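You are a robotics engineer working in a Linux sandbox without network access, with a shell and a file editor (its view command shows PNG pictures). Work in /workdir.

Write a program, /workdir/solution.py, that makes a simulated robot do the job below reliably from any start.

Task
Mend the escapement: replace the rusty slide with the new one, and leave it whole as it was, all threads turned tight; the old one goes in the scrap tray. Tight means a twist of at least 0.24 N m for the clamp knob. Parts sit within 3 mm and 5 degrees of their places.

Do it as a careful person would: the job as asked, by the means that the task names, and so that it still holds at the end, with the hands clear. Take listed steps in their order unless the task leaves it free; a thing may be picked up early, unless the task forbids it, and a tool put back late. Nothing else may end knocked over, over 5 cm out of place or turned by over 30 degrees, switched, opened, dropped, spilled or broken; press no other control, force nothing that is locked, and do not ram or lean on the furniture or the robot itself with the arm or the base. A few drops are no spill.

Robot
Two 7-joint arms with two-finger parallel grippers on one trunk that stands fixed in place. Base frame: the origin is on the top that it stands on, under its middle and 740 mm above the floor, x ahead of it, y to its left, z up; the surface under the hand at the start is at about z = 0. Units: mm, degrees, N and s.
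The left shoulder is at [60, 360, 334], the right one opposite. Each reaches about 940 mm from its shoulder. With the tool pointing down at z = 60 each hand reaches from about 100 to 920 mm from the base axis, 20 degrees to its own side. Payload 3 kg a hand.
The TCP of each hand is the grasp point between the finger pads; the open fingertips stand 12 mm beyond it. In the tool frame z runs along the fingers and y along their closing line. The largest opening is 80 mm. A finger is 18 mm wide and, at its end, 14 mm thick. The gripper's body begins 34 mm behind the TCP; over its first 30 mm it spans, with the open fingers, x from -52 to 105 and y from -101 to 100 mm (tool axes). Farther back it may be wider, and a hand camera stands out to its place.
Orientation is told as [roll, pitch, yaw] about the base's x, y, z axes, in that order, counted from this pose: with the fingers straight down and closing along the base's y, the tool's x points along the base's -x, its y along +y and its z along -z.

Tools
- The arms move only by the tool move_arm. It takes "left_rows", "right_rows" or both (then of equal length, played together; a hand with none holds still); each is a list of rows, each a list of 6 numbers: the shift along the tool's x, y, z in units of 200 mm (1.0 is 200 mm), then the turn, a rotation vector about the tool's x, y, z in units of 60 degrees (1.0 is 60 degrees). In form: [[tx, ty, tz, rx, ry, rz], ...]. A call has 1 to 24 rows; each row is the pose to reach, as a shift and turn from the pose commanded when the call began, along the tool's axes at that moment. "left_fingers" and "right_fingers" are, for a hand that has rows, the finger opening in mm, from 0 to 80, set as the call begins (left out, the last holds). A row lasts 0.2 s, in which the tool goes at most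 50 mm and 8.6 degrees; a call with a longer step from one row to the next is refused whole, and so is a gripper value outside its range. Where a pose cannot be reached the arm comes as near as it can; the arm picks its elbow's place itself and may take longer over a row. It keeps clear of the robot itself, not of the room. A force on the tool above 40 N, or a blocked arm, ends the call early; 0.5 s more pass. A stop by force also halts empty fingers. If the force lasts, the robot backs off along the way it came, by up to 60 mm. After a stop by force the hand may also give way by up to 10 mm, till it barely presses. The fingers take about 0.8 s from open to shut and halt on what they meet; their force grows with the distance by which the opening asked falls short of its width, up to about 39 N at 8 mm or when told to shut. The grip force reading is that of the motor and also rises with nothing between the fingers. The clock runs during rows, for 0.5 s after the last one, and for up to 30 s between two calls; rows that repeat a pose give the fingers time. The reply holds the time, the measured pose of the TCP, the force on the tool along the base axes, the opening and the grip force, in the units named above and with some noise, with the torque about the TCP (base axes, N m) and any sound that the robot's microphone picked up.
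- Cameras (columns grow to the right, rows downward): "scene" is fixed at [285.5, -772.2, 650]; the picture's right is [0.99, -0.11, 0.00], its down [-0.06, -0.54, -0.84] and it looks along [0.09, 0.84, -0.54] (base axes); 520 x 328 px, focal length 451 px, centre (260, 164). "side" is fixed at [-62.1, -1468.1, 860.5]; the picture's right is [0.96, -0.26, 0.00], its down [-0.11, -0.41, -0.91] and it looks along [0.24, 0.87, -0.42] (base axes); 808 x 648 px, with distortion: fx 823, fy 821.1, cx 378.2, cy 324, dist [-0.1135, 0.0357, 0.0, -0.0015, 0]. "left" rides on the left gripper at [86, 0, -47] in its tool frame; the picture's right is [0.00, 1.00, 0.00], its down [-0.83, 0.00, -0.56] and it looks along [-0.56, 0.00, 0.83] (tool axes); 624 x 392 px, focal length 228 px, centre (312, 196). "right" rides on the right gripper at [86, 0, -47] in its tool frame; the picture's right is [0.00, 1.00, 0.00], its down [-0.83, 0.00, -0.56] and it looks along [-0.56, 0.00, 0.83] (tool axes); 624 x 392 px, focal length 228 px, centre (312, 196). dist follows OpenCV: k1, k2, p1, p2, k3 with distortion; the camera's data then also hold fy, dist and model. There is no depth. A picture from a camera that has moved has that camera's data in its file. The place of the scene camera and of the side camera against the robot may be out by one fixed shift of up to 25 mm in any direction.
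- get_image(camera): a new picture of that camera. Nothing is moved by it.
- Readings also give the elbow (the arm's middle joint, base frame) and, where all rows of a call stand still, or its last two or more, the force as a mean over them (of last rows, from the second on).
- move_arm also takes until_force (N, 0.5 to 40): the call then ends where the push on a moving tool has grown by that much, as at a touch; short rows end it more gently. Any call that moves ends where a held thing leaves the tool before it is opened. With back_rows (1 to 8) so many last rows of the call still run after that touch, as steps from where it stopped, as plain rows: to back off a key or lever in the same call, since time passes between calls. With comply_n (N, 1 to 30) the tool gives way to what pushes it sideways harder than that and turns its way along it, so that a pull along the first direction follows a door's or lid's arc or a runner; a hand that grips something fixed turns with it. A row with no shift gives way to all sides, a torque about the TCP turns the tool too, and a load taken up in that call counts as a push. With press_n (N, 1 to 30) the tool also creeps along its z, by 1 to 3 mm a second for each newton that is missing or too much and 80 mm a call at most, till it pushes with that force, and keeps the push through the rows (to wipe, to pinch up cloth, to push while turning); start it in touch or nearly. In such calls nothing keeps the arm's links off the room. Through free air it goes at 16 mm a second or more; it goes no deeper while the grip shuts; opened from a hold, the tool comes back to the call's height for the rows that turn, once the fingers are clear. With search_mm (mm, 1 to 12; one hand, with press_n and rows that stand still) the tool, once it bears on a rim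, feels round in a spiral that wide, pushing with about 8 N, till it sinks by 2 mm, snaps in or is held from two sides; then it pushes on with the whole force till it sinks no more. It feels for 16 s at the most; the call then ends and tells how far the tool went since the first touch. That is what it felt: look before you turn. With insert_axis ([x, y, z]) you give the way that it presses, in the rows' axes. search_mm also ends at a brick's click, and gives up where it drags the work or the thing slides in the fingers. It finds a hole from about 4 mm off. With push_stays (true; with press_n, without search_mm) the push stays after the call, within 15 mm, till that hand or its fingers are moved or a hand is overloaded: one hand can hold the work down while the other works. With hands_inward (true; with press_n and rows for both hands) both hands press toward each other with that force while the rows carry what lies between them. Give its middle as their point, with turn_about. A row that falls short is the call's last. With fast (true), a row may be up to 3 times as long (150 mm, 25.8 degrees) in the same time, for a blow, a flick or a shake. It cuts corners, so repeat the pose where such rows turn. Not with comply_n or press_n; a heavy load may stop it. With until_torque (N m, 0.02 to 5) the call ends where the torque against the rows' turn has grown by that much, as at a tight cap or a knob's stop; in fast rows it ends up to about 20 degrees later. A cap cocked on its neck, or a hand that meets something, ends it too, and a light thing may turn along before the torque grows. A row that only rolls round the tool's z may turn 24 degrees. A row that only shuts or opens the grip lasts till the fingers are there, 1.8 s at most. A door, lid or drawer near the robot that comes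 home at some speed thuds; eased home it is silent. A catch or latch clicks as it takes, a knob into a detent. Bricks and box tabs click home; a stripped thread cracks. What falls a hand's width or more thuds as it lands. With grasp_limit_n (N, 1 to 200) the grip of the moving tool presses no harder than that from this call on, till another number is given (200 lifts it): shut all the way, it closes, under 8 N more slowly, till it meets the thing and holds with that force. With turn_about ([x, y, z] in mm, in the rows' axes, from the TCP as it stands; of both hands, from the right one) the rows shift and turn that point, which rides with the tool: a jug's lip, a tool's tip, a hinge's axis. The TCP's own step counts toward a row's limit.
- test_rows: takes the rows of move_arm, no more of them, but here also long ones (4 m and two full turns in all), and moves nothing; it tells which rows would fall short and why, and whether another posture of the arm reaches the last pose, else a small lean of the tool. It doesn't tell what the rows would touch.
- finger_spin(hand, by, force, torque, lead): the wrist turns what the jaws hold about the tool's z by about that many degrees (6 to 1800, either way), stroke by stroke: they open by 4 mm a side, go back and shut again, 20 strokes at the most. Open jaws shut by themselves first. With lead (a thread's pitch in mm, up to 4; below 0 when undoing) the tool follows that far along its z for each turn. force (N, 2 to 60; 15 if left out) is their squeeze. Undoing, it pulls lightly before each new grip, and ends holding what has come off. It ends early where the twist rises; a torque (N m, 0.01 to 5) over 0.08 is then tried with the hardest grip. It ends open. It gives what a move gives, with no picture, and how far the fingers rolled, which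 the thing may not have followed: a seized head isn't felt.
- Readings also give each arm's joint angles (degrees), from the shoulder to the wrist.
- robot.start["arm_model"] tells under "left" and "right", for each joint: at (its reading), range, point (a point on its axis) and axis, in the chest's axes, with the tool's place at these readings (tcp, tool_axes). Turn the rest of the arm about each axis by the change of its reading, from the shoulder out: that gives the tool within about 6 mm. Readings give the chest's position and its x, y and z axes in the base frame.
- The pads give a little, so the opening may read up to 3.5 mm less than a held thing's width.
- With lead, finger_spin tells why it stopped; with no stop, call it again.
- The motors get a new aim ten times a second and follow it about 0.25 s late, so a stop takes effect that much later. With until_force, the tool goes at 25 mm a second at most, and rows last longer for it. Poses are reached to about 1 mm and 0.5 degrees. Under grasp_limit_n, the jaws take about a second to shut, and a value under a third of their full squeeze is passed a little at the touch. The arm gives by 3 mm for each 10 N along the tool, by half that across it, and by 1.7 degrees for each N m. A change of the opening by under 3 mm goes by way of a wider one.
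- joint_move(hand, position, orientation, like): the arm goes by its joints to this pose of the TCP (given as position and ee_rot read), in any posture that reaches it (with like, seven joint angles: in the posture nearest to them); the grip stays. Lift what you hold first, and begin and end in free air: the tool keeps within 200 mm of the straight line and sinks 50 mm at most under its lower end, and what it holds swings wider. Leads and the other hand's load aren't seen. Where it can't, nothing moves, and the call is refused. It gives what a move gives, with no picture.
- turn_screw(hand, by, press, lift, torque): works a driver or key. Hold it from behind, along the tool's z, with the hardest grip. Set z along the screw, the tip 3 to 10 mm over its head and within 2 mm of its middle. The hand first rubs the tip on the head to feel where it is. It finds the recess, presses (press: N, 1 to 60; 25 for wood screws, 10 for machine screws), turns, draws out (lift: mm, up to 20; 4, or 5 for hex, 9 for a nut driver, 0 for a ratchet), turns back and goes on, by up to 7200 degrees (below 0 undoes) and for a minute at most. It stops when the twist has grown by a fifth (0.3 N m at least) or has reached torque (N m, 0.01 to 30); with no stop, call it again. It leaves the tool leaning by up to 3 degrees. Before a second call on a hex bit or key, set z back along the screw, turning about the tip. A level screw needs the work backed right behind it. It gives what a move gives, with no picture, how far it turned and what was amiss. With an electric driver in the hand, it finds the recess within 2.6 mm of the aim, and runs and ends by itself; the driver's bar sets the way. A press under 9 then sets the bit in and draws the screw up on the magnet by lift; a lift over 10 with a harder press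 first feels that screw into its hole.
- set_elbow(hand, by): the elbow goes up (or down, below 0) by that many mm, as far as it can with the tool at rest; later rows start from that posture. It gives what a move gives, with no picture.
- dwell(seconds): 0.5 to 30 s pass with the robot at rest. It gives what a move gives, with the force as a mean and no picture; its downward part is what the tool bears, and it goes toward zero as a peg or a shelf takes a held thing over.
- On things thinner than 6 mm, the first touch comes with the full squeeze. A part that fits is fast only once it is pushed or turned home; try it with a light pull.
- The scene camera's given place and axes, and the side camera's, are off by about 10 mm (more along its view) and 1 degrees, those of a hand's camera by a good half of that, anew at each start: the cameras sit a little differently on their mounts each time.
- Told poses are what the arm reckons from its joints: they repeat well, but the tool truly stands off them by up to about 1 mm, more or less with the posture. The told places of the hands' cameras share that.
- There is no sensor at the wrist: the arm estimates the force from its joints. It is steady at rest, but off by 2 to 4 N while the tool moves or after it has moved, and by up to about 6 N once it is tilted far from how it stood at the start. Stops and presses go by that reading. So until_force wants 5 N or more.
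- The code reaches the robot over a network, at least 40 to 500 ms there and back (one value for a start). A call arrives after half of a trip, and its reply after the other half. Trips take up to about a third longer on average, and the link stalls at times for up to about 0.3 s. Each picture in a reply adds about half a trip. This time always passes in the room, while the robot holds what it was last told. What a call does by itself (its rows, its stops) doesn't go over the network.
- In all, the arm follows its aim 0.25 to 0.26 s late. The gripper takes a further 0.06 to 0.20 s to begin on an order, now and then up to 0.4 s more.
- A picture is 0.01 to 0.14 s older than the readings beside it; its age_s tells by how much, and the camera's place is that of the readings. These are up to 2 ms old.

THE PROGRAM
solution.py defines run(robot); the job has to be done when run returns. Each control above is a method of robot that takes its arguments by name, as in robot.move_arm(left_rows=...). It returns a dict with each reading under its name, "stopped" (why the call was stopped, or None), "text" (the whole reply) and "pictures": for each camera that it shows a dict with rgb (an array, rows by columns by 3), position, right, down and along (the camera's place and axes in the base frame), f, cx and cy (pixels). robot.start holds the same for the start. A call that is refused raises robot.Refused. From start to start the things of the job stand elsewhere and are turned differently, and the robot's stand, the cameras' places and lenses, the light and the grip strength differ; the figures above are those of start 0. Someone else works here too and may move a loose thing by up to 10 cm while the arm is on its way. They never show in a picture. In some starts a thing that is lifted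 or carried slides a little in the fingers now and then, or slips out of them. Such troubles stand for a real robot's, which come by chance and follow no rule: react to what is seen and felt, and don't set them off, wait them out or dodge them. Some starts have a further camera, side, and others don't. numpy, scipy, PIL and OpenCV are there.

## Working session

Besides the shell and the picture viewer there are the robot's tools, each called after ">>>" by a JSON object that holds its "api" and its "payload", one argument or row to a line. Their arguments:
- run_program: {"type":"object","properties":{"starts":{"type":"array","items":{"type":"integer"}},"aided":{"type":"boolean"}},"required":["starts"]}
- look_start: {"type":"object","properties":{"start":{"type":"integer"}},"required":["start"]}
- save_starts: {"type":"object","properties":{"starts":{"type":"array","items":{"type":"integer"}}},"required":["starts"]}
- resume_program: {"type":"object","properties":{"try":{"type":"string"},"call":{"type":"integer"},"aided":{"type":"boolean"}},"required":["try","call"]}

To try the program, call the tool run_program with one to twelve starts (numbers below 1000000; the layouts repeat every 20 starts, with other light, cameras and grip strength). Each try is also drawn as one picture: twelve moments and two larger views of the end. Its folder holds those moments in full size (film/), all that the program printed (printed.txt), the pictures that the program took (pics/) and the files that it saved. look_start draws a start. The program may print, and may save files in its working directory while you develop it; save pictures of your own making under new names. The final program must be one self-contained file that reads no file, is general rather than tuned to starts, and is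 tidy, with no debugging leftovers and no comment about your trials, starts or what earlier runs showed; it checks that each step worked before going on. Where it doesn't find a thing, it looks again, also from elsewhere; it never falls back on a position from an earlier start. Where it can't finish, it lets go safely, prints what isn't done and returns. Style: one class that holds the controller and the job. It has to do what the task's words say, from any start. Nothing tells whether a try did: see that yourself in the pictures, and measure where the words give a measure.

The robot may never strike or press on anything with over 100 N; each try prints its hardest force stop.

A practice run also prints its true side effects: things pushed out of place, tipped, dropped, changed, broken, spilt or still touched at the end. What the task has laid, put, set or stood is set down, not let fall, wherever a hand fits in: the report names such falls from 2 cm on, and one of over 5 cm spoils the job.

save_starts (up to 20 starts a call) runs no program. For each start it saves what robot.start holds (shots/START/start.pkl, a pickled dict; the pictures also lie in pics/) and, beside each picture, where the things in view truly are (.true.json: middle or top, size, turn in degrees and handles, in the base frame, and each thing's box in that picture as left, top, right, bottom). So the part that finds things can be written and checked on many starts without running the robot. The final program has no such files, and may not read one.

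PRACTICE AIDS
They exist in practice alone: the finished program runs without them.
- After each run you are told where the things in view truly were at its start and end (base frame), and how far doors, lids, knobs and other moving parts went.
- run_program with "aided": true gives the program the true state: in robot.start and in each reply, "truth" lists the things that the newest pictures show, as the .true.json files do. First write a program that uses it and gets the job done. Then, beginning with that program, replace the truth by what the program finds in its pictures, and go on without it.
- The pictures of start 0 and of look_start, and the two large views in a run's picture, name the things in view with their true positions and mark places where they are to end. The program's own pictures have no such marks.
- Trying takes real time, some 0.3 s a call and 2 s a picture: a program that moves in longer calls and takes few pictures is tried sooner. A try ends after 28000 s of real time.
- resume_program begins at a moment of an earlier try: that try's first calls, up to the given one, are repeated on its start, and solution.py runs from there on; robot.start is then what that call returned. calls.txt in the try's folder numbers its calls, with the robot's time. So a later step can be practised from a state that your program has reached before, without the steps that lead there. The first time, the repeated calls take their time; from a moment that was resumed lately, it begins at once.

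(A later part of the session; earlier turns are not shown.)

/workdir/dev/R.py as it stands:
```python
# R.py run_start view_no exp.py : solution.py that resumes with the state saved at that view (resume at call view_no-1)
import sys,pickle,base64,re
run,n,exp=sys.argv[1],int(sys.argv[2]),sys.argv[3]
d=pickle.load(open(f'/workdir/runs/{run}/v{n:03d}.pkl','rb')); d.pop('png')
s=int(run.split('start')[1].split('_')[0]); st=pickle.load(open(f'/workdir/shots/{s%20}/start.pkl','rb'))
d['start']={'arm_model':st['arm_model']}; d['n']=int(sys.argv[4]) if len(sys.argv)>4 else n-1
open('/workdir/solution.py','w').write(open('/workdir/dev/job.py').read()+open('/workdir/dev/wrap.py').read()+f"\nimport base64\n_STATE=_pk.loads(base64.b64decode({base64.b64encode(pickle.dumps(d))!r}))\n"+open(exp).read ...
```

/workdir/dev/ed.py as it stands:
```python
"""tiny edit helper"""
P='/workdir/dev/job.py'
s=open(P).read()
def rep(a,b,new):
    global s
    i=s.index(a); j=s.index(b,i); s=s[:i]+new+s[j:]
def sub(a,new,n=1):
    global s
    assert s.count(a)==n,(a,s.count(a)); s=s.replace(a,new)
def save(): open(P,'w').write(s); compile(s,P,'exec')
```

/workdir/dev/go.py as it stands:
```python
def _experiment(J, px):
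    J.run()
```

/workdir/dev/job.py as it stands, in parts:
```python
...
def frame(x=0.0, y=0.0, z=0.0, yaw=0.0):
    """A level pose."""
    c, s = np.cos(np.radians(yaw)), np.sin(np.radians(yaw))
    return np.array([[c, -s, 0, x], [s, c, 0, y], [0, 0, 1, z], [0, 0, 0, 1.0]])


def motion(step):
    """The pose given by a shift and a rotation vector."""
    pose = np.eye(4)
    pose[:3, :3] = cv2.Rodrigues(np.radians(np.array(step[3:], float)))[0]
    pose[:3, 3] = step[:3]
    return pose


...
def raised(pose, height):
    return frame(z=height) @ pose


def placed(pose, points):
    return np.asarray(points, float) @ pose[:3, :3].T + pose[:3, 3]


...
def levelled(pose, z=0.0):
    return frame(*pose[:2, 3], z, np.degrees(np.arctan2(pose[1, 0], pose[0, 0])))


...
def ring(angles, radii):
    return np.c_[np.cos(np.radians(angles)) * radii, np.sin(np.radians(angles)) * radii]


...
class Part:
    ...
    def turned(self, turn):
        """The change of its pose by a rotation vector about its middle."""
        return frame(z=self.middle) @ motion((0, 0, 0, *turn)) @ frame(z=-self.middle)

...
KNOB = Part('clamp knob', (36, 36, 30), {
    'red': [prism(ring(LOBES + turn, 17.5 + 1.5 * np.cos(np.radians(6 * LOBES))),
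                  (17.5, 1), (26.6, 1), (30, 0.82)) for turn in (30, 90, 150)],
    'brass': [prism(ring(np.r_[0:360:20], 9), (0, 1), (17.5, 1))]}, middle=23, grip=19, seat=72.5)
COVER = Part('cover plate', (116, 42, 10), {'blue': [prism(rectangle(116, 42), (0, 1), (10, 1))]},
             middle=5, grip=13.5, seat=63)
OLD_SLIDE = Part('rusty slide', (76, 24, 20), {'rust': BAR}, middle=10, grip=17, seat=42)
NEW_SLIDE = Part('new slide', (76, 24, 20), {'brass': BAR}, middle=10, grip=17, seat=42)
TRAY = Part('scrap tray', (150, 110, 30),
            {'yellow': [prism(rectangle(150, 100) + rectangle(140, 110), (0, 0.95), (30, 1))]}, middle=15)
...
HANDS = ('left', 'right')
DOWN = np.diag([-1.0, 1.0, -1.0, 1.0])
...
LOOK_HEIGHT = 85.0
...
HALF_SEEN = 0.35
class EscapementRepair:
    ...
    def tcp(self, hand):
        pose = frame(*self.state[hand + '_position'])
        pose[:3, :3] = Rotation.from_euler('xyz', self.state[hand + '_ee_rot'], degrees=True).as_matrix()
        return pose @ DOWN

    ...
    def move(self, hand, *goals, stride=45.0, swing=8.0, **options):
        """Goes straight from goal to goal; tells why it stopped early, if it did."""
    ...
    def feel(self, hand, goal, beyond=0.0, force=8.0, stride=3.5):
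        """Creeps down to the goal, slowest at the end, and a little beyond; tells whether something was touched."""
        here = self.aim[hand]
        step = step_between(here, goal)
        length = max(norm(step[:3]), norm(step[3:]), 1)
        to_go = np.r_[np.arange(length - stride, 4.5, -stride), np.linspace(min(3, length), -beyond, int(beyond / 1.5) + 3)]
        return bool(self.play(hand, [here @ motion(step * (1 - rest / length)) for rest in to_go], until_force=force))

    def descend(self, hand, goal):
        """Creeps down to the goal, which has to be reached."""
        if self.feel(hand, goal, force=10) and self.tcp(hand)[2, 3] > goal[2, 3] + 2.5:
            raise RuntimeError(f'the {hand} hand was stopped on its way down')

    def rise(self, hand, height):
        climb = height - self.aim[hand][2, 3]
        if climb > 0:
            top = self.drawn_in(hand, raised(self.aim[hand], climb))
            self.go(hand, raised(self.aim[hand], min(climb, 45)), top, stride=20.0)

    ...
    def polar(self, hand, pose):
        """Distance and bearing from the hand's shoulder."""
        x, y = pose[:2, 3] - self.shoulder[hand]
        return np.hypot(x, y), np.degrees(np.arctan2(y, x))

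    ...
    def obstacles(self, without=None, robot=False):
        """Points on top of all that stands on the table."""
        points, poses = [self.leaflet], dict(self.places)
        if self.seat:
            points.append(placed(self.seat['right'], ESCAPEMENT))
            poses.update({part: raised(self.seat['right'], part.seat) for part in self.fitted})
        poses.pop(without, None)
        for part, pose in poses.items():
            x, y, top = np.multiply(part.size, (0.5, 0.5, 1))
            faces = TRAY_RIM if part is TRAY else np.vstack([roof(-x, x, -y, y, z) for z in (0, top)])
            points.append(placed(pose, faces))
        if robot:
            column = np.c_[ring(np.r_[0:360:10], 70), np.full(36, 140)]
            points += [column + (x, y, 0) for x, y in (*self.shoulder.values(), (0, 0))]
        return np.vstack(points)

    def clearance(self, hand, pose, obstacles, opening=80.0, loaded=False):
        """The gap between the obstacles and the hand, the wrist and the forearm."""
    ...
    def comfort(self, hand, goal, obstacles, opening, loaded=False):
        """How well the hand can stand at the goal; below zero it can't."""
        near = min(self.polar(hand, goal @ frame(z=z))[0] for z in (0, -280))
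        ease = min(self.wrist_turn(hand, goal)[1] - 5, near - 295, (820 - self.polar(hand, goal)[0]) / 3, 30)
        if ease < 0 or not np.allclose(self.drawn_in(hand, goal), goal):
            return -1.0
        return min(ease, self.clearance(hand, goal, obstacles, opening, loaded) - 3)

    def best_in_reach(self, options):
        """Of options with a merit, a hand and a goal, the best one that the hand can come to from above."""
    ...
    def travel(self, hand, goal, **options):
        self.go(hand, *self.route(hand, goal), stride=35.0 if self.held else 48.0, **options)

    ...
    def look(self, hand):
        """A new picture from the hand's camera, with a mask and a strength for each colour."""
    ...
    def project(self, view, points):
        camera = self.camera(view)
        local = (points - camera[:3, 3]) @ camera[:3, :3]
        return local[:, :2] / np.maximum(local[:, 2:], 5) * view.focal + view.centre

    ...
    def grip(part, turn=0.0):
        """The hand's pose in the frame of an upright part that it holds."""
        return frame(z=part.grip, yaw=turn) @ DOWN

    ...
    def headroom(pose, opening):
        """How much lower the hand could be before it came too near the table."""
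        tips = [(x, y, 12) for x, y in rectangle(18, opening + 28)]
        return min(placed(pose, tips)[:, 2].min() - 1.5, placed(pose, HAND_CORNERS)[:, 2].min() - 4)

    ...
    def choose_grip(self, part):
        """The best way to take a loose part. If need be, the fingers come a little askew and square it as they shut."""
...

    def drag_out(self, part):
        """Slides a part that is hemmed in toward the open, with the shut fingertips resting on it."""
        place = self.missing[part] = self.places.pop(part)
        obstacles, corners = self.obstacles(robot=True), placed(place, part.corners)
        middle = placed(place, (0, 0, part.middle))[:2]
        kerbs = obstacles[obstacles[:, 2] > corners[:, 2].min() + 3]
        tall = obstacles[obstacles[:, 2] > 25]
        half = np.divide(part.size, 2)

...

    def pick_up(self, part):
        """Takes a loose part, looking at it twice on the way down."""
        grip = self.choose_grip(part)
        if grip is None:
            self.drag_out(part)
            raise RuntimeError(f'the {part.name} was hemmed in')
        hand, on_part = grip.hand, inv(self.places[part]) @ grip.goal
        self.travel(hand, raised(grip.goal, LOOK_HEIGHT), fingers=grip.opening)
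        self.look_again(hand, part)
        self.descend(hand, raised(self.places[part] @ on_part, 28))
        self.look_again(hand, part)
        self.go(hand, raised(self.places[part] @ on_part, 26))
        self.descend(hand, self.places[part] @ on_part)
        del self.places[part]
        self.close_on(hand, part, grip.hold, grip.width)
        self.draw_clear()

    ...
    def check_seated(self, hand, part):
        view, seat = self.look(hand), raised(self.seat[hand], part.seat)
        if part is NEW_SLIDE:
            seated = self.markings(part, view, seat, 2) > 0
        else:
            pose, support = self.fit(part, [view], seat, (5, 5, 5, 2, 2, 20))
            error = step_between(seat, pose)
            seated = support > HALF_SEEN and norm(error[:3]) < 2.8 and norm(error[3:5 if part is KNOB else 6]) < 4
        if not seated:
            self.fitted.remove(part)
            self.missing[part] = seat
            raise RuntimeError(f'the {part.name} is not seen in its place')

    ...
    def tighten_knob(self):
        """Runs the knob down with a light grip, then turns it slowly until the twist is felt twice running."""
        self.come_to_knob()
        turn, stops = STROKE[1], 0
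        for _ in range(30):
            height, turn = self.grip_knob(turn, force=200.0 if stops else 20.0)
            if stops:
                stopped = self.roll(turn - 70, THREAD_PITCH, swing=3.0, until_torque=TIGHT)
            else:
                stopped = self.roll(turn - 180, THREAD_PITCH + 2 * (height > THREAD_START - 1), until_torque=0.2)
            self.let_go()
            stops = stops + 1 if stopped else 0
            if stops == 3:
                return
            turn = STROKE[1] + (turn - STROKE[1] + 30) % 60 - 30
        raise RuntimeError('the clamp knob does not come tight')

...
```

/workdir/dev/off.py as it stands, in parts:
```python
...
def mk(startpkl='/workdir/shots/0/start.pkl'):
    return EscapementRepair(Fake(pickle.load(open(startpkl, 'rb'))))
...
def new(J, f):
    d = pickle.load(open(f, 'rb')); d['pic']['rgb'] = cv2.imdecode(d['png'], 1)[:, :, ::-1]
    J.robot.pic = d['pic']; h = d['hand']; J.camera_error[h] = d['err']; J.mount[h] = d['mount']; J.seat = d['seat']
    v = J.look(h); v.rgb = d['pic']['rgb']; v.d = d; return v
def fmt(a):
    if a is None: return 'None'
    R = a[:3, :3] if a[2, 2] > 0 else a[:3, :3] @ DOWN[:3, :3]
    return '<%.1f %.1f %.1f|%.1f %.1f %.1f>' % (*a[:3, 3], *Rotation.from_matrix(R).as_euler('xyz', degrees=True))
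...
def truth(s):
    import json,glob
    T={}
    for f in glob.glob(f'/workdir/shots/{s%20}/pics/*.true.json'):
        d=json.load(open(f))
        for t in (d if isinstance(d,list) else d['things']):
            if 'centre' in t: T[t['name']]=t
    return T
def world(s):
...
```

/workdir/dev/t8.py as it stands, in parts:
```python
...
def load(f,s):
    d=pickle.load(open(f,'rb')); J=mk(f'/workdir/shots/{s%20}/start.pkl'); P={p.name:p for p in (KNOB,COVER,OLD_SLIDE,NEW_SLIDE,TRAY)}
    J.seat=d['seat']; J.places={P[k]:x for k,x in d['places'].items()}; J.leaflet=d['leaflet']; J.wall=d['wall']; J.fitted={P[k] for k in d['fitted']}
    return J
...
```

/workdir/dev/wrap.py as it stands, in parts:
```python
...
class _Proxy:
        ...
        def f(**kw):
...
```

```bash
cd /workdir/dev; cat >> off.py <<'E'
def restore(f):
    d=pickle.load(open(f,'rb')); s=int(f.split('start')[1].split('/')[0].split('_')[0]); J=mk(f'/workdir/shots/{s%20}/start.pkl')
    P={p.name:p for p in (KNOB,COVER,OLD_SLIDE,NEW_SLIDE,TRAY)}
    J.seat=d['seat']; J.places={P[k]:x for k,x in d['places'].items()}; J.missing={P[k]:x for k,x in d['missing'].items()}
    J.leaflet=d['leaflet']; J.wall=d['wall']; J.fitted={P[k] for k in d['fitted']}; J.camera_error.update(d['errs']); J.mount.update(d['mounts'])
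    J.best_in_reach=lambda o:max(o,key=lambda x:x.merit,default=None)
    return J
E
cat > t11.py <<'E'
from off import *
J=restore('/workdir/runs/031_start18/v516.pkl')
print({p.name:fmt(x) for p,x in J.places.items()}, fmt(J.missing[OLD_SLIDE]))
L=J.leaflet; print(L[:,0].min(), L[L[:,0]<L[:,0].min()+12][:,1].min(), L[:,1].min(), L[[0,-1]])
place=J.missing[OLD_SLIDE]; part=OLD_SLIDE
obst=J.obstacles(robot=True); middle=placed(place,(0,0,10))[:2]; top=placed(place,part.corners)[:,2].max()
for hand in HANDS:
  for lean in (0,25,50):
    print(hand,lean,[ (round(J.comfort(hand,g,obst,0)),round(J.clearance(hand,g,obst,0))) for yaw in range(0,360,30) for g in [frame(*middle,top,yaw)@DOWN@motion([0,0,0,0,lean,0])@frame(6,0,-12)]])
E
python3 t11.py
```

```text
{'scrap tray': '<314.1 258.5 0.0|0.0 0.0 89.6>', 'new slide': '<538.4 -29.1 0.0|0.0 0.0 -96.5>', 'clamp knob': '<329.7 -211.0 0.0|0.0 0.0 -46.1>', 'cover plate': '<513.9 -184.0 0.0|0.0 0.0 -89.1>'} <442.0 2.0 13.8|90.0 0.0 176.5>
434.7314494670464 164.80230907121177 23.48657358130987 [[452.3   23.49   6.72]
 [638.57 471.28 270.  ]]
left 0 [(-3, 0), (-3, 0), (-2, 1), (-1, 0), (-3, 0), (-3, 0), (-3, 0), (-3, 0), (-3, 0), (-3, 0), (-3, 0), (-3, 0)]
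left 25 [(-3, 0), (-3, 0), (-3, 0), (-1, 0), (-3, 0), (-3, 0), (-3, 0), (-3, 0), (-3, 0), (-3, 0), (-3, 0), (-3, 0)]
left 50 [(-3, 0), (-3, 0), (-3, 0), (-1, 0), (-3, 0), (-3, 0), (-3, 0), (-3, 0), (-3, 0), (-3, 0), (-3, 0), (-3, 0)]
right 0 [(-3, 0), (-3, 0), (-2, 1), (-3, 0), (-3, 0), (-3, 0), (-3, 0), (-3, 0), (-3, 0), (-1, 0), (-3, 0), (-3, 0)]
right 25 [(-3, 0), (-3, 0), (-3, 0), (-3, 0), (-3, 0), (-3, 0), (-3, 0), (-3, 0), (-3, 0), (-1, 0), (-3, 0), (-3, 0)]
right 50 [(-3, 0), (-3, 0), (-3, 0), (-3, 0), (-3, 0), (-3, 0), (-3, 0), (-3, 0), (-3, 0), (-1, 0), (-3, 0), (-3, 0)]
```

```bash
cd /workdir/dev; W=170 ./L 031 14 400 424 | cut -c1-170; ls ../runs/031_start14/v22*
```

```text
 402 #225 R 9 {f: 80.0} [290,-5.1,139.4] [0,19.9,134.8] F [1,0.9,0.2] Tz 0.16 op 80.0 0.0 j [54,3,8,147,-31,40,-48] 
 402 > best_in_reach 7 
 402 #227 test right every row is in reach
 402 < best_in_reach {merit=-37.52 hand=right goal=<290.3 -117.5 139.6|0.0 20.0 135.0 v>}
 402 > travel right <290.3 -117.5 139.6|0.0 20.0 135.0 v> {'fingers': 80}
 404 #228 R 8 {f: 80.0} [290.8,-117.6,139.7] [0.2,20.1,135.1] F [1.6,1.5,1.4] Tz 0.08 op 80.0 0.0 j [53,-11,-2,164,-38,35,-52] 
 404 < close_views [view223,view226,view229]
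 404 > spot cover plate [view223,view226,view229] [50,50,50,50,50..] {'grain': 0.7}
 404 < spot <365.1 -108.2 1.6|-8.6 -0.2 -71.9>
 404 < LOCATED cover plate <366.6 -107.7 0.0|0.0 0.0 -71.9> TRUE [[366,-109,5.0],-72,0]
 404 > fit_in cover plate 
 404 > pick_up cover plate 
 404 > choose_grip cover plate 
 404 > best_in_reach 0 
 404 > drag_out cover plate 
 404 > best_in_reach 7 
 404 #230 test right every row is in reach
 404 < best_in_reach {merit=102.00 hand=right goal=<363.6 -112.9 22.0|0.0 0.0 60.0 v> shift=[155.9,-90.0]}
 404 > travel right <363.6 -112.9 107.0|0.0 0.0 60.0 v> {'fingers': 0}
 411 #231 R 17 {f: 0.0} [363.9,-113.5,107.1] [0,0,60.0] F [1.1,2,1.1] Tz 0.21 op 0.0 30.2 j [47,2,-8,158,1,20,-22] 
 416 #232 R 21 {'until_force': 10} [364.5,-112.6,37.4] [0,0.1,60.0] F [0.3,1.7,2.3] Tz 0.19 op 0.0 29.5 j [44,17,-4,155,7,8,-26] 
 418 #233 R 9 {'until_force': 6} [364.2,-112.5,22.5] [0,0.1,60.0] F [1,1.5,1.4] Tz 0.21 op 0.0 30.5 j [43,20,-2,154,8,6,-26] STOP r 7 (right hand): force
 420 #234 R 24 {'until_force': 25} [367.6,-114.1,23.8] [0,-0.1,60.1] F [1.2,2,1.1] Tz 0.02 op 0.0 0.0 j [43,20,-2,154,7,6,-27] STOP r 3 (right hand): the force on the too
 422 #235 R 9 [367.7,-114,148.9] [0,0,60.0] F [1.3,-0.5,-0.2] Tz 0.11 op 0.0 0.1 j [45,-5,-7,157,-1,28,-20] 
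 422 !! raised in pick_up RuntimeError('the cover plate was hemmed in')
 422 > recover 
 423 #236 R 3 [367.6,-114,148.7] [0,0,60.0] F [1.3,-0.4,0.0] Tz 0.11 op 0.0 0.2 j [45,-5,-7,157,-1,28,-20] 
 423 > locate cover plate 
 423 > overview right 320 -70 
 423 > travel right <320.0 -160.0 380.0|0.0 20.0 0.0 v> {'fingers': 80}
../runs/031_start14/v220.pkl
../runs/031_start14/v223.pkl
../runs/031_start14/v226.pkl
../runs/031_start14/v229.pkl
```

```bash
cd /workdir/dev; cat > dr.py <<'E'
def _experiment(J, px):
    h = 'right'; J.missing.clear()
    def where():
        J.look(h); t = px.truth['cover plate']; return t['centre'], t['yaw']
    c, _ = where()
    for mode in ('press5', 'light', 'press3', 'fastlight'):
        goal = frame(c[0] - 2, c[1] - 4, 22, 60) @ DOWN
        J.travel(h, raised(goal, 60), fingers=0)
        J.descend(h, raised(goal, 15))
        t = J.feel(h, goal, beyond=6, force=6)
        here = J.aim[h]; sh = frame(35, -20)
        if mode.startswith('press'): s = J.move(h, sh @ here, stride=4.0, press_n=int(mode[-1]), until_force=25)
        elif mode == 'light': s = J.move(h, sh @ here, stride=3.0, until_force=25)
        else: s = J.move(h, sh @ here, stride=8.0, until_force=25)
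        print(mode, t, (s or '')[:90], J.state['right_position'], J.state['right_force'])
        J.aim[h] = J.tcp(h); J.rise(h, 100)
        c0 = c; c, y = where(); print('  ', c0, c, y)
E
python3 R.py 031_start14 229 dr.py
```

```text
(no output)
```

>>> {"api": "resume_program", "payload": {
  "try": "031_start14",
  "call": 228,
  "aided": true
}}

```text
start 14: the program ran to its end; ended at 456 s after 25 calls; force stops 3, the hardest at 40 N; side effects: none; picture: runs/032_start14/film.png
truly, at the start (base frame, mm): new slide middle [226.0, -318.0, 10.0], turned -179.0 degrees; cover plate middle [240.0, -120.0, 68.0], turned -90.0 degrees; clamp knob middle [240.0, -120.0, 87.0], turned -90.0 degrees; scrap tray top [210.0, 160.0, 4.0], turned -90.0 degrees; leaflet middle [509.0, 152.0, 133.0], turned -104.0 degrees
truly, at the end (base frame, mm): new slide middle [240.0, -120.0, 52.0], turned -90.0 degrees; cover plate middle [372.0, -113.0, 5.0], turned -72.0 degrees; clamp knob middle [391.0, -211.0, 15.0], turned -58.0 degrees; rusty slide middle [210.0, 160.0, 14.0], turned -150.0 degrees; scrap tray top [210.0, 160.0, 4.0], turned -90.0 degrees; leaflet middle [509.0, 152.0, 133.0], turned -104.0 degrees; scrap tray middle [210.0, 160.0, 15.0], turned -90.0 degrees
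press5 True stopped in row 5 (right hand): the force on the tool passed its limit at 40 N (the reading [374.6, -117.8, 22.5] [1.4, 1.6, 1.4]
   [366.0, -109.0, 5.0] [371.0, -112.0, 5.0] -72.0
light True  [404.2, -136.0, 22.6] [-0.2, 1.9, 0.2]
   [371.0, -112.0, 5.0] [372.0, -113.0, 5.0] -72.0
press3 True stopped in row 3 (right hand): the force on the tool passed its limit at 40 N (the reading [373.7, -118.8, 22.7] [0.9, 0.7, 1.2]
   [372.0, -113.0, 5.0] [372.0, -113.0, 5.0] -72.0
fastlight True  [405.4, -136.9, 22.4] [0.2, 2.2, 0.2]
   [372.0, -113.0, 5.0] [372.0, -113.0, 5.0] -72.0
t 455.2 calls 253
```

```bash
cd /workdir/dev; cat > dr.py <<'E'
def _experiment(J, px):
    h = 'right'; J.missing.clear()
    def where():
        J.look(h); t = px.truth['cover plate']; return t['centre'], t['yaw']
    c, y = where()
    for mode in ('press5', 'deep', 'press9', 'side'):
        goal = frame(*placed(frame(c[0], c[1], 22, y), (24, 0, 0)), 60) @ DOWN
        if mode == 'side': goal = frame(*placed(frame(c[0], c[1], 14, y), (10, -42, 0)), y + 90) @ DOWN
        J.travel(h, raised(goal, 60), fingers=0)
        J.descend(h, raised(goal, 15))
        t = J.feel(h, goal, beyond=6 * (mode != 'side'), force=6)
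        here = J.aim[h]; sh = frame(20, -35)
        if mode.startswith('press'): s = J.move(h, sh @ here, stride=3.0, press_n=int(mode[-1]), until_force=25)
        elif mode == 'deep': s = J.move(h, raised(here, -2), sh @ raised(here, -2), stride=3.0, until_force=25)
        else: s = J.move(h, frame(60, 10) @ here, stride=5.0, until_force=15)
        print(mode, t, (s or '')[:90], here[:3, 3].round(1), J.state['right_position'], J.state['right_force'])
        J.aim[h] = J.tcp(h); J.rise(h, 100)
        c0 = c; c, y = where(); print('  ', c0, c, y)
E
python3 R.py 031_start14 229 dr.py
```

```text
(no output)
```

>>> {"api": "resume_program", "payload": {
  "try": "031_start14",
  "call": 228,
  "aided": true
}}

```text
start 14: the program ran to its end; ended at 459 s after 25 calls; force stops 3, the hardest at 40 N; side effects: none; picture: runs/033_start14/film.png
truly, at the start (base frame, mm): new slide middle [226.0, -318.0, 10.0], turned -179.0 degrees; cover plate middle [240.0, -120.0, 68.0], turned -90.0 degrees; clamp knob middle [240.0, -120.0, 87.0], turned -90.0 degrees; scrap tray top [210.0, 160.0, 4.0], turned -90.0 degrees; leaflet middle [509.0, 152.0, 133.0], turned -104.0 degrees
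truly, at the end (base frame, mm): new slide middle [240.0, -120.0, 52.0], turned -90.0 degrees; cover plate middle [448.0, -157.0, 5.0], turned -69.0 degrees; clamp knob middle [403.0, -239.0, 15.0], turned -55.0 degrees; rusty slide middle [210.0, 160.0, 14.0], turned -150.0 degrees; scrap tray top [210.0, 160.0, 4.0], turned -90.0 degrees; leaflet middle [509.0, 152.0, 133.0], turned -104.0 degrees; scrap tray middle [210.0, 160.0, 15.0], turned -90.0 degrees
press5 True stopped in row 12 (right hand): the force on the tool passed its limit at 40 N (the readin [ 374.1 -131.7   22.4] [387.1, -156.8, 22.6] [0.3, 0.7, -0.1]
   [366.0, -109.0, 5.0] [376.0, -124.0, 5.0] -72.0
deep True stopped in row 13 (right hand): the force on the tool passed its limit at 40 N (the readin [ 384.1 -145.9   22.6] [398.4, -171.0, 22.3] [0.2, 0.8, 2.2]
   [376.0, -124.0, 5.0] [389.0, -148.0, 5.0] -72.0
press9 True stopped in row 11 (right hand): the force on the tool passed its limit at 40 N (the readin [ 397.  -170.    22.4] [410.2, -192.5, 22.5] [0.3, 0.6, 1.9]
   [389.0, -148.0, 5.0] [402.0, -169.0, 5.0] -72.0
side False  [ 365.1 -191.5   14. ] [425.0, -181.6, 13.9] [0.5, 0.4, -1.1]
   [402.0, -169.0, 5.0] [448.0, -157.0, 5.0] -69.0
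t 459.0 calls 253
```

```bash
cd /workdir/dev; cp job.py job_v4.py; python3 - <<'E'
from ed import *
rep("    def drag_out(self, part):","    def pick_up(self, part):",'''    def ways_out(self, part, place, obstacles):
        """The shifts that slide a part over free table to where it is easier to take, each with a merit."""
        half, middle = np.divide(part.size, 2), placed(place, (0, 0, part.size[2] / 2))
        kerbs = obstacles[obstacles[:, 2] > placed(place, part.corners)[:, 2].min() + 3] * (1, 1, 0) + middle * (0, 0, 1)
        tall = obstacles[obstacles[:, 2] > 25, :2]
        for way, length in product(ring(np.r_[0:360:15], 1), (30, 70, 120, 180)):
            passed = (frame(*way * far) @ place @ frame(z=half[2]) for far in np.linspace(15, length, 10))
            if not any((abs(placed(inv(pose), kerbs)) < half).all(1).any() for pose in passed):
                end = frame(*way * length) @ levelled(place)
                ease = max(self.comfort(hand, end @ self.grip(part, turn), obstacles, 60)
                           for hand, turn in product(HANDS, (0, 180)))
                room = min(norm(tall - middle[:2] - way * length, axis=1).min(), 110)
                yield 2 * ease + room / 2 - length / 10, way, length

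    def shove_out(self, part):
        """Slides a part that is hemmed in toward the open with the shut fingertips: behind it, else resting on it."""
        place = self.missing[part] = self.places.pop(part)
        obstacles, corners = self.obstacles(robot=True), placed(place, part.corners)
        middle, options = corners.mean(0)[:2], []
        for merit, way, length in sorted(self.ways_out(part, place, obstacles), key=lambda out: -out[0])[:30]:
            behind = middle + way * (((corners[:, :2] - middle) @ way).min() - 22)
            tips = [(0, frame(*behind, corners[:, 2].min() + 4)), (1, frame(*middle, corners[:, 2].max()))]
            for (on_top, tip), yaw, lean in product(tips, range(0, 360, 15), (0, 25, 50)):
                goal = tip @ frame(yaw=yaw) @ DOWN @ motion([0, 0, 0, 0, lean, 0]) @ frame(lean / 6, 0, -12)
                shift = way * (length if on_top else length + 15)
                for hand in HANDS if self.headroom(goal, 0) >= 0 else ():
                    if all(self.comfort(hand, frame(*shift * i / 3) @ goal, obstacles, 0) >= 0 for i in range(4)):
                        options.append(SimpleNamespace(merit=merit - 40 * on_top - lean / 10, hand=hand, goal=goal,
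                                                       above=LOOK_HEIGHT, shift=shift, on_top=on_top))
        shove = self.best_in_reach(options)
        if shove is None:
            raise RuntimeError(f'no hand can get at the {part.name}')
        hand = shove.hand
        self.travel(hand, raised(shove.goal, LOOK_HEIGHT), fingers=0)
        self.feel(hand, shove.goal, beyond=6 * shove.on_top, force=6)
        start = raised(self.aim[hand], -2 * shove.on_top)
        self.move(hand, start, frame(*shove.shift) @ start, stride=5.0, until_force=15 + 10 * shove.on_top)
        self.rise(hand, 150)

''')
sub("self.drag_out(part)","self.shove_out(part)")
sub("near = min(self.polar(hand, goal @ frame(z=z))[0] for z in (0, -280))","near = min(self.polar(hand, goal @ frame(z=z))[0] for z in (-120, -280))")
sub("seated = support > HALF_SEEN and norm(error[:3]) < 2.8 and norm(error[3:5 if part is KNOB else 6]) < 4",
"""slack, turn = (2.8, error[3:5]) if part is KNOB else (4.5, error[3:])
            seated = support > HALF_SEEN and norm(error[:3]) < slack and norm(turn) < 4""")
sub("if stops == 3:","if stops == 4:")
sub("until the twist is felt twice running.","until the twist is felt three times running.")
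save()
E
cat > t10.py <<'E'
from off import *
import sys,time
s=int(sys.argv[1]); part={'o':OLD_SLIDE,'k':KNOB,'c':COVER,'n':NEW_SLIDE}[sys.argv[2]]; N=int(sys.argv[3])
J=world(s); K=J.seat['right']; J.wall=K[0,3]+445; J.fitted={OLD_SLIDE:set(),NEW_SLIDE:set(),COVER:{OLD_SLIDE},KNOB:{OLD_SLIDE,COVER}}[part]
if TRAY not in J.places: J.places[TRAY]=frame(K[0,3]-30,K[1,3]+280,0,90)
if part is NEW_SLIDE: J.places.pop(part,None)
def best(o): J.last=max(o,key=lambda x:x.merit,default=None); return J.last
J.best_in_reach=best
rng=np.random.default_rng(0); base=J.obstacles()
im=np.full((800,600,3),255,np.uint8); px=lambda p:(int(p[0]-50),int(400+K[1,3]+80-p[1]))
for p in base: cv2.circle(im,px(p),1,(int(200-min(p[2],70)*2.5),)*3,-1)
bad=tot=ns=nt=0; t=time.time(); worst=0
while tot<N:
    P=frame(*(K[:2,3]+rng.uniform((-130,-170),(150,330))),0,rng.uniform(0,360))
    P=P@part.turned([(0,0,0),(0,0,0),(90,0,0) if part is not COVER else (0,0,0),(180,0,0) if part is not COVER else (0,0,0)][rng.integers(4)]); P=raised(P,-placed(P,part.corners)[:,2].min())
    C=placed(P,part.corners); hull=cv2.convexHull(np.float32(C[:,:2])); near=base[norm(base[:,:2]-C[:,:2].mean(0),axis=1)<70]
    under=[q[2] for q in near if cv2.pointPolygonTest(hull,(float(q[0]),float(q[1])),True)>-1]
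    if under and max(under)>9: continue
    if under: P=raised(P,8)
    if (abs(placed(inv(J.places[TRAY]),C)).max(0)<(75,55,99)).all(): P=raised(P,4)
    tot+=1; col=(0,160,0)
    J.travel=J.descend=J.rise=J.move=lambda *a,**k:None; J.feel=lambda *a,**k:False
    for i in range(4):
        J.places[part]=P
        if J.choose_grip(part) is not None: break
        try:
            t1=time.time(); J.shove_out(part); worst=max(worst,time.time()-t1); o=J.last; col=(255,100,0) if not o.on_top else (200,0,200); ns+=1-o.on_top; nt+=o.on_top
            Q=frame(*o.shift*(1-15*(1-o.on_top)/norm(o.shift)))@P; cv2.arrowedLine(im,px(placed(P,(0,0,part.middle))),px(placed(Q,(0,0,part.middle))),col,1,tipLength=.08); P=Q
        except RuntimeError: bad+=1; col=(0,0,255); break
    else: bad+=1; col=(0,100,255)
    J.places.pop(part,None)
    if col[1]!=160: cv2.polylines(im,[np.int32([px(q[0]) for q in hull])],True,col,1+(col[0]==0))
print(s,part.name,'bad',bad,'side',ns,'top',nt,'of',tot,round((time.time()-t)/N,2),'s each; worst',round(worst,1)); cv2.imwrite(f'/workdir/v/m{sys.argv[2]}.png',im[100:750,40:460])
E
(timeout 550 python3 t10.py 12 o 80 & timeout 550 python3 t10.py 12 c 60; wait)
```

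```text
12 rusty slide bad 14 side 18 top 19 of 80 6.11 s each; worst 17.3
```

View /workdir/v/mo.png

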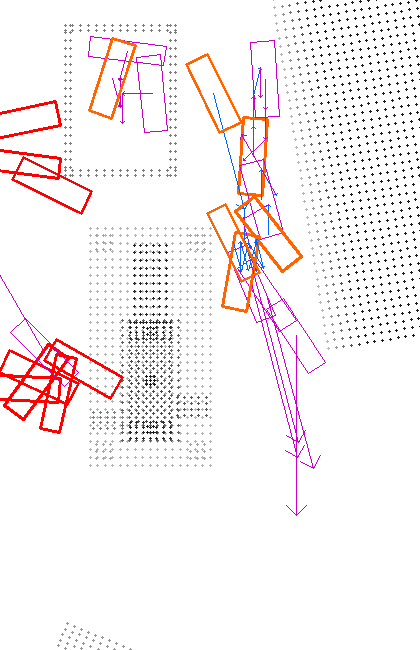

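```bash
cd /workdir/dev; cat > t12.py <<'E'
from off import *
import glob
J=mk()
fs=sorted(glob.glob('/workdir/runs/031_start18/v*.pkl'))
out=[]
for f in fs[:3]+fs[-2:-1]:
    v=new(J,f); im=cv2.resize(np.ascontiguousarray(v.rgb[:,:,::-1]),None,fx=2,fy=2,interpolation=cv2.INTER_CUBIC)
    for r,z,c in ((70,0,(0,0,255)),(50,0,(0,255,0)),(50,100,(255,0,0)),(30,100,(255,0,255))):
        for cx,cy in ((0,0),(60,360),(60,-360)):
            p=J.project(v,np.c_[ring(np.r_[0:360:10],r)+(cx,cy),np.full(36,z)])
            cv2.polylines(im,[np.int32((p+.5)*2)],True,c,1)
    out.append(im[484:784])
cv2.imwrite('/workdir/v/a.png',np.vstack(out))
E
python3 t12.py
```

```text
(no output)
```

View /workdir/v/a.png

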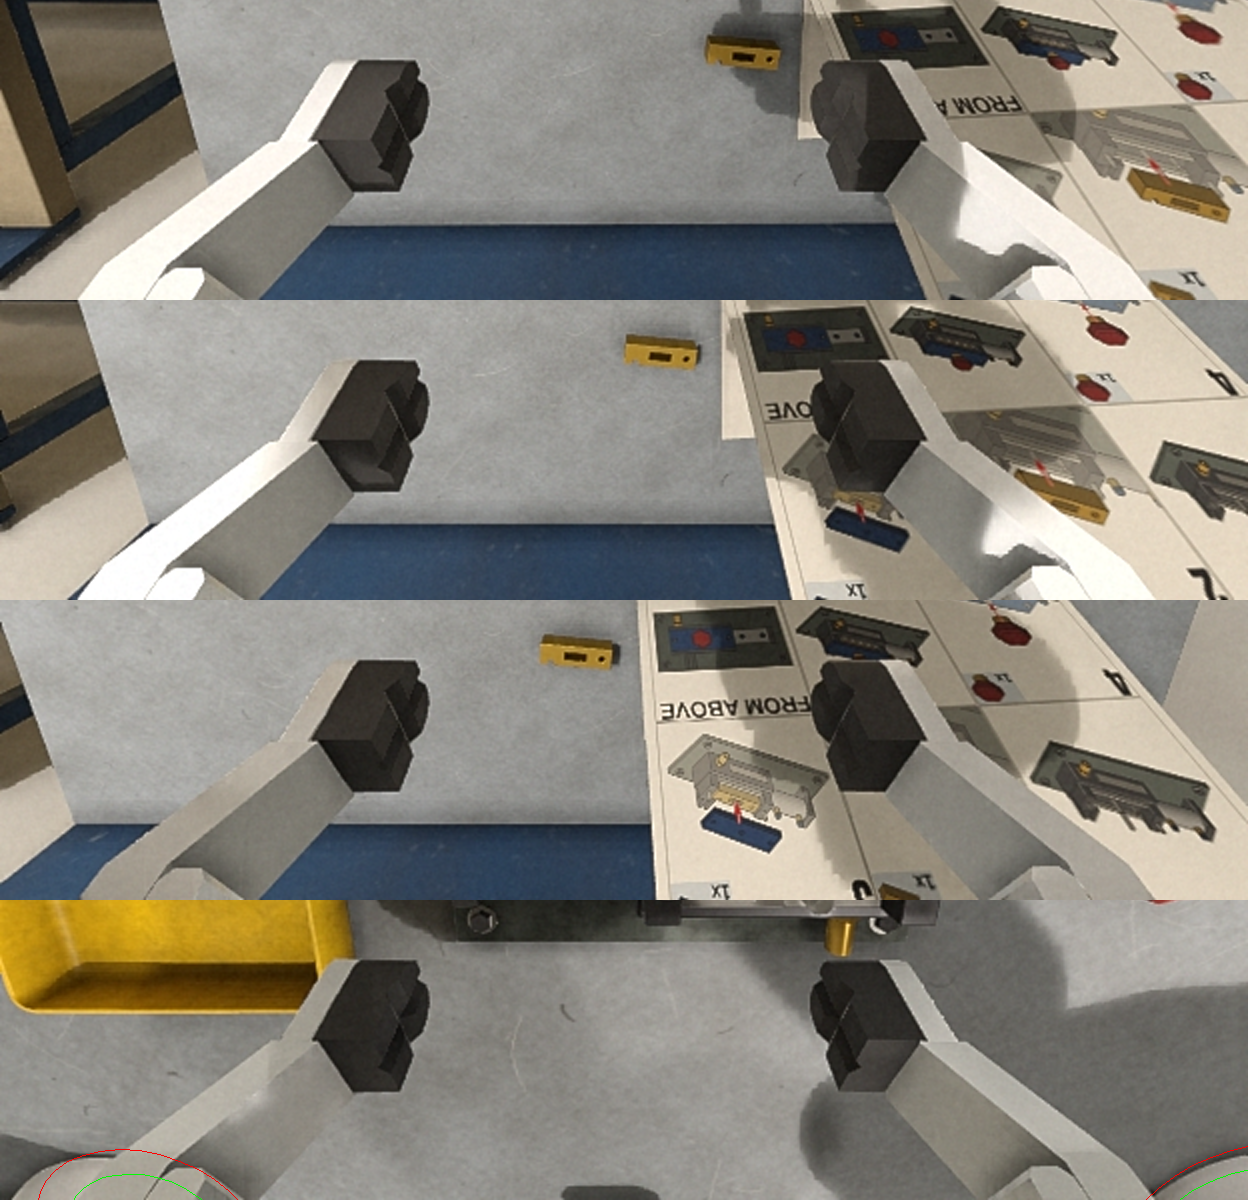

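```bash
cd /workdir/dev; sed -i 's/im\[484:784\]/im[0:300]/; s/fs\[:3\]+fs\[-2:-1\]/fs[:3:2]/' t12.py; python3 t12.py
```

```text
(no output)
```

View /workdir/v/a.png

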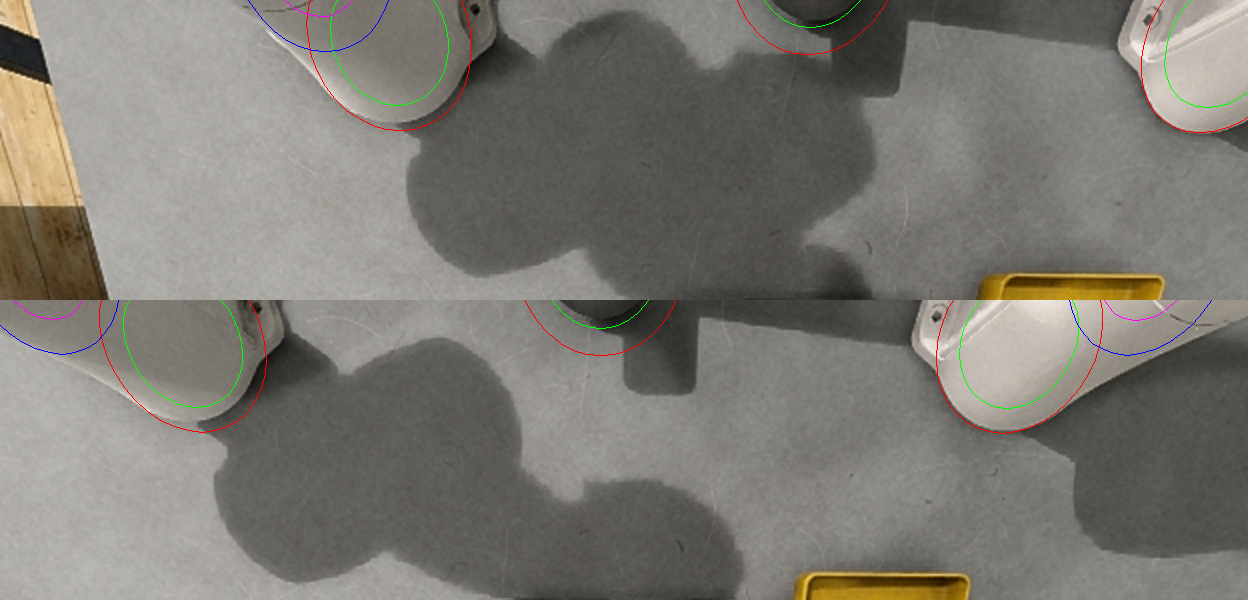

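```bash
cd /workdir/dev; python3 - <<'E'
from ed import *
sub("""            column = np.c_[ring(np.r_[0:360:10], 70), np.full(36, 140)]
            points += [column + (x, y, 0) for x, y in (*self.shoulder.values(), (0, 0))]
""","""            columns = [((0, 0), 48)] + [(shoulder, 70) for shoulder in self.shoulder.values()]
            points += [np.c_[ring(np.r_[0:360:10], radius) + foot, np.full(36, 140)] for foot, radius in columns]
""")
rep("    def ways_out(self, part, place, obstacles):","    def pick_up(self, part):",'''    def ways_out(self, part, place, obstacles):
        """The ways to slide a part over free table to where it is easier to take, pushing it or resting on it."""
        half, corners = np.divide(part.size, 2), placed(place, part.corners)
        middle, low, top = corners.mean(0), corners[:, 2].min(), corners[:, 2].max()
        kerbs = obstacles[obstacles[:, 2] > low + 3] * (1, 1, 0) + middle * (0, 0, 1)
        tall = obstacles[obstacles[:, 2] > 25, :2]
        for way, length in product(ring(np.r_[0:360:15], 1), (30, 70, 120, 180)):
            passed = (frame(*way * far) @ place @ frame(z=half[2]) for far in np.linspace(15, length, 10))
            if any((abs(placed(inv(pose), kerbs)) < half).all(1).any() for pose in passed):
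                continue
            end = frame(*way * length) @ levelled(place)
            ease = max(self.comfort(hand, end @ self.grip(part, turn), obstacles, 60)
                       for hand, turn in product(HANDS, (0, 180)))
            merit = 60 * (ease > 0) + ease + min(norm(tall - middle[:2] - way * length, axis=1).min(), 110) - length / 10
            behind = middle[:2] + way * (((corners - middle)[:, :2] @ way).min() - 22)
            yield merit, frame(*behind, low + 4), way * (length + 15), 0
            yield merit - 30, frame(*middle[:2], top), way * length, 2

    def shove_out(self, part):
        """Slides a part that is hemmed in toward the open, with the shut fingertips."""
        place = self.missing[part] = self.places.pop(part)
        obstacles, options = self.obstacles(robot=True), []
        for merit, tip, shift, press in sorted(self.ways_out(part, place, obstacles), key=lambda way: -way[0]):
            for hand, yaw, lean in product(HANDS, range(0, 360, 15), (0, 25, 50)):
                goal = tip @ frame(yaw=yaw) @ DOWN @ motion([0, 0, 0, 0, lean, 0]) @ frame(lean / 6, 0, -12)
                if self.headroom(goal, 0) >= 0 and all(
                        self.comfort(hand, frame(*shift * i / 3) @ goal, obstacles, 0) >= 0 for i in range(4)):
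                    options.append(SimpleNamespace(merit=merit - lean / 10, hand=hand, goal=goal, above=LOOK_HEIGHT,
                                                   shift=shift, press=press))
            if len(options) > 10:
                break
        shove = self.best_in_reach(options)
        if shove is None:
            raise RuntimeError(f'no hand can get at the {part.name}')
        hand = shove.hand
        self.travel(hand, raised(shove.goal, LOOK_HEIGHT), fingers=0)
        self.feel(hand, shove.goal, beyond=3 * shove.press, force=6)
        start = raised(self.aim[hand], -shove.press)
        self.move(hand, start, frame(*shove.shift) @ start, stride=5.0, until_force=20)
        self.rise(hand, 150)

''')
save()
E
sed -i 's/o.on_top/(o.press>0)/g' t10.py
(timeout 570 python3 t10.py 12 o 60 & timeout 570 python3 t10.py 12 c 30; wait)
```

```text
12 rusty slide bad 8 side 5 top 14 of 60 2.39 s each; worst 12.6
12 cover plate bad 7 side 25 top 6 of 30 6.95 s each; worst 12.6
```

```bash
cd /workdir/v; python3 -c "
import cv2,numpy as np
cv2.imwrite('a.png',np.hstack([cv2.imread('mo.png'),cv2.imread('mc.png')]))"
```

```text
(no output)
```

View /workdir/v/a.png

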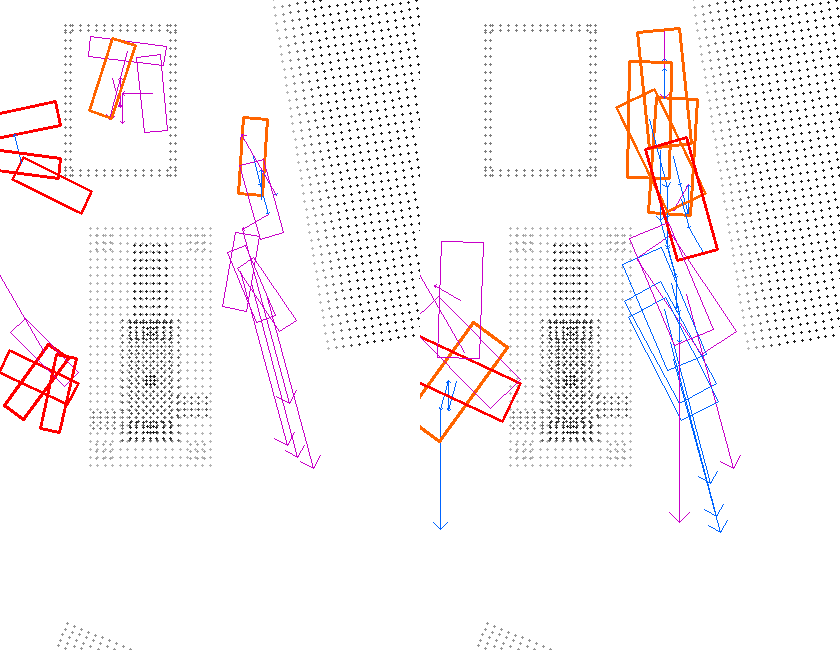

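```bash
cd /workdir/dev; sed -i 's/range(0, 360, 15), (0, 25, 50))/range(0, 360, 15), (0, 12, 25, 50))/' job.py; grep -n "^ *3[5-8][0-9] .*\(> locate\|> overview\|close_views\)" ../runs/031_start18/log.txt | cut -c1-100; ls ../runs/031_start18/v2[0-3]*
```

```text
516:  359 > locate rusty slide 
517:  359  > overview right 320 -70 
557:  372  > close_views right [436.6, 3.2, 17.4] 
577:  388  < close_views [view214,view217,view220]
597:  388 > locate rusty slide 
598:  388  > overview right 420 -70 
../runs/031_start18/v206.pkl
../runs/031_start18/v208.pkl
../runs/031_start18/v210.pkl
../runs/031_start18/v214.pkl
../runs/031_start18/v217.pkl
../runs/031_start18/v220.pkl
../runs/031_start18/v223.pkl
../runs/031_start18/v225.pkl
../runs/031_start18/v227.pkl
../runs/031_start18/v231.pkl
../runs/031_start18/v234.pkl
../runs/031_start18/v237.pkl
```

```bash
cd /workdir/dev; python3 R.py 031_start18 206 go.py
```

```text
(no output)
```

>>> {"api": "resume_program", "payload": {
  "try": "031_start18",
  "call": 205,
  "aided": true
}}

```text
start 18: the program ran to its end; ended at 1090 s after 392 calls; force stops 0; side effects: none; picture: runs/034_start18/film.png
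truly, at the start (base frame, mm): new slide middle [533.0, -27.0, 10.0], turned -96.0 degrees; cover plate middle [340.0, -20.0, 68.0], turned -90.0 degrees; clamp knob middle [340.0, -20.0, 87.0], turned -90.0 degrees; scrap tray top [310.0, 260.0, 4.0], turned -90.0 degrees; leaflet middle [541.0, 253.0, 133.0], turned -86.0 degrees; scrap tray middle [310.0, 260.0, 15.0], turned -90.0 degrees
truly, at the end (base frame, mm): new slide middle [340.0, -20.0, 52.0], turned -90.0 degrees; cover plate middle [340.0, -19.0, 68.0], turned -90.0 degrees; clamp knob middle [340.0, -20.0, 87.0], turned -2.0 degrees; rusty slide middle [309.0, 261.0, 16.0], turned -151.0 degrees; scrap tray top [310.0, 260.0, 4.0], turned -90.0 degrees; leaflet middle [541.0, 253.0, 133.0], turned -86.0 degrees; scrap tray middle [310.0, 260.0, 15.0], turned -90.0 degrees
390 no hand can get at the rusty slide
464 the rusty slide was hemmed in
525 the right hand did not arrive (stopped in row 19 (right hand): the held thing left the tool; the commanded pose is now the measured one)
582 the rusty slide was hemmed in
708 the right hand did not arrive (stopped in row 18 (right hand): the held thing left the tool; the commanded pose is now the measured one)
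The escapement is mended.
t 1090.2 calls 597
```

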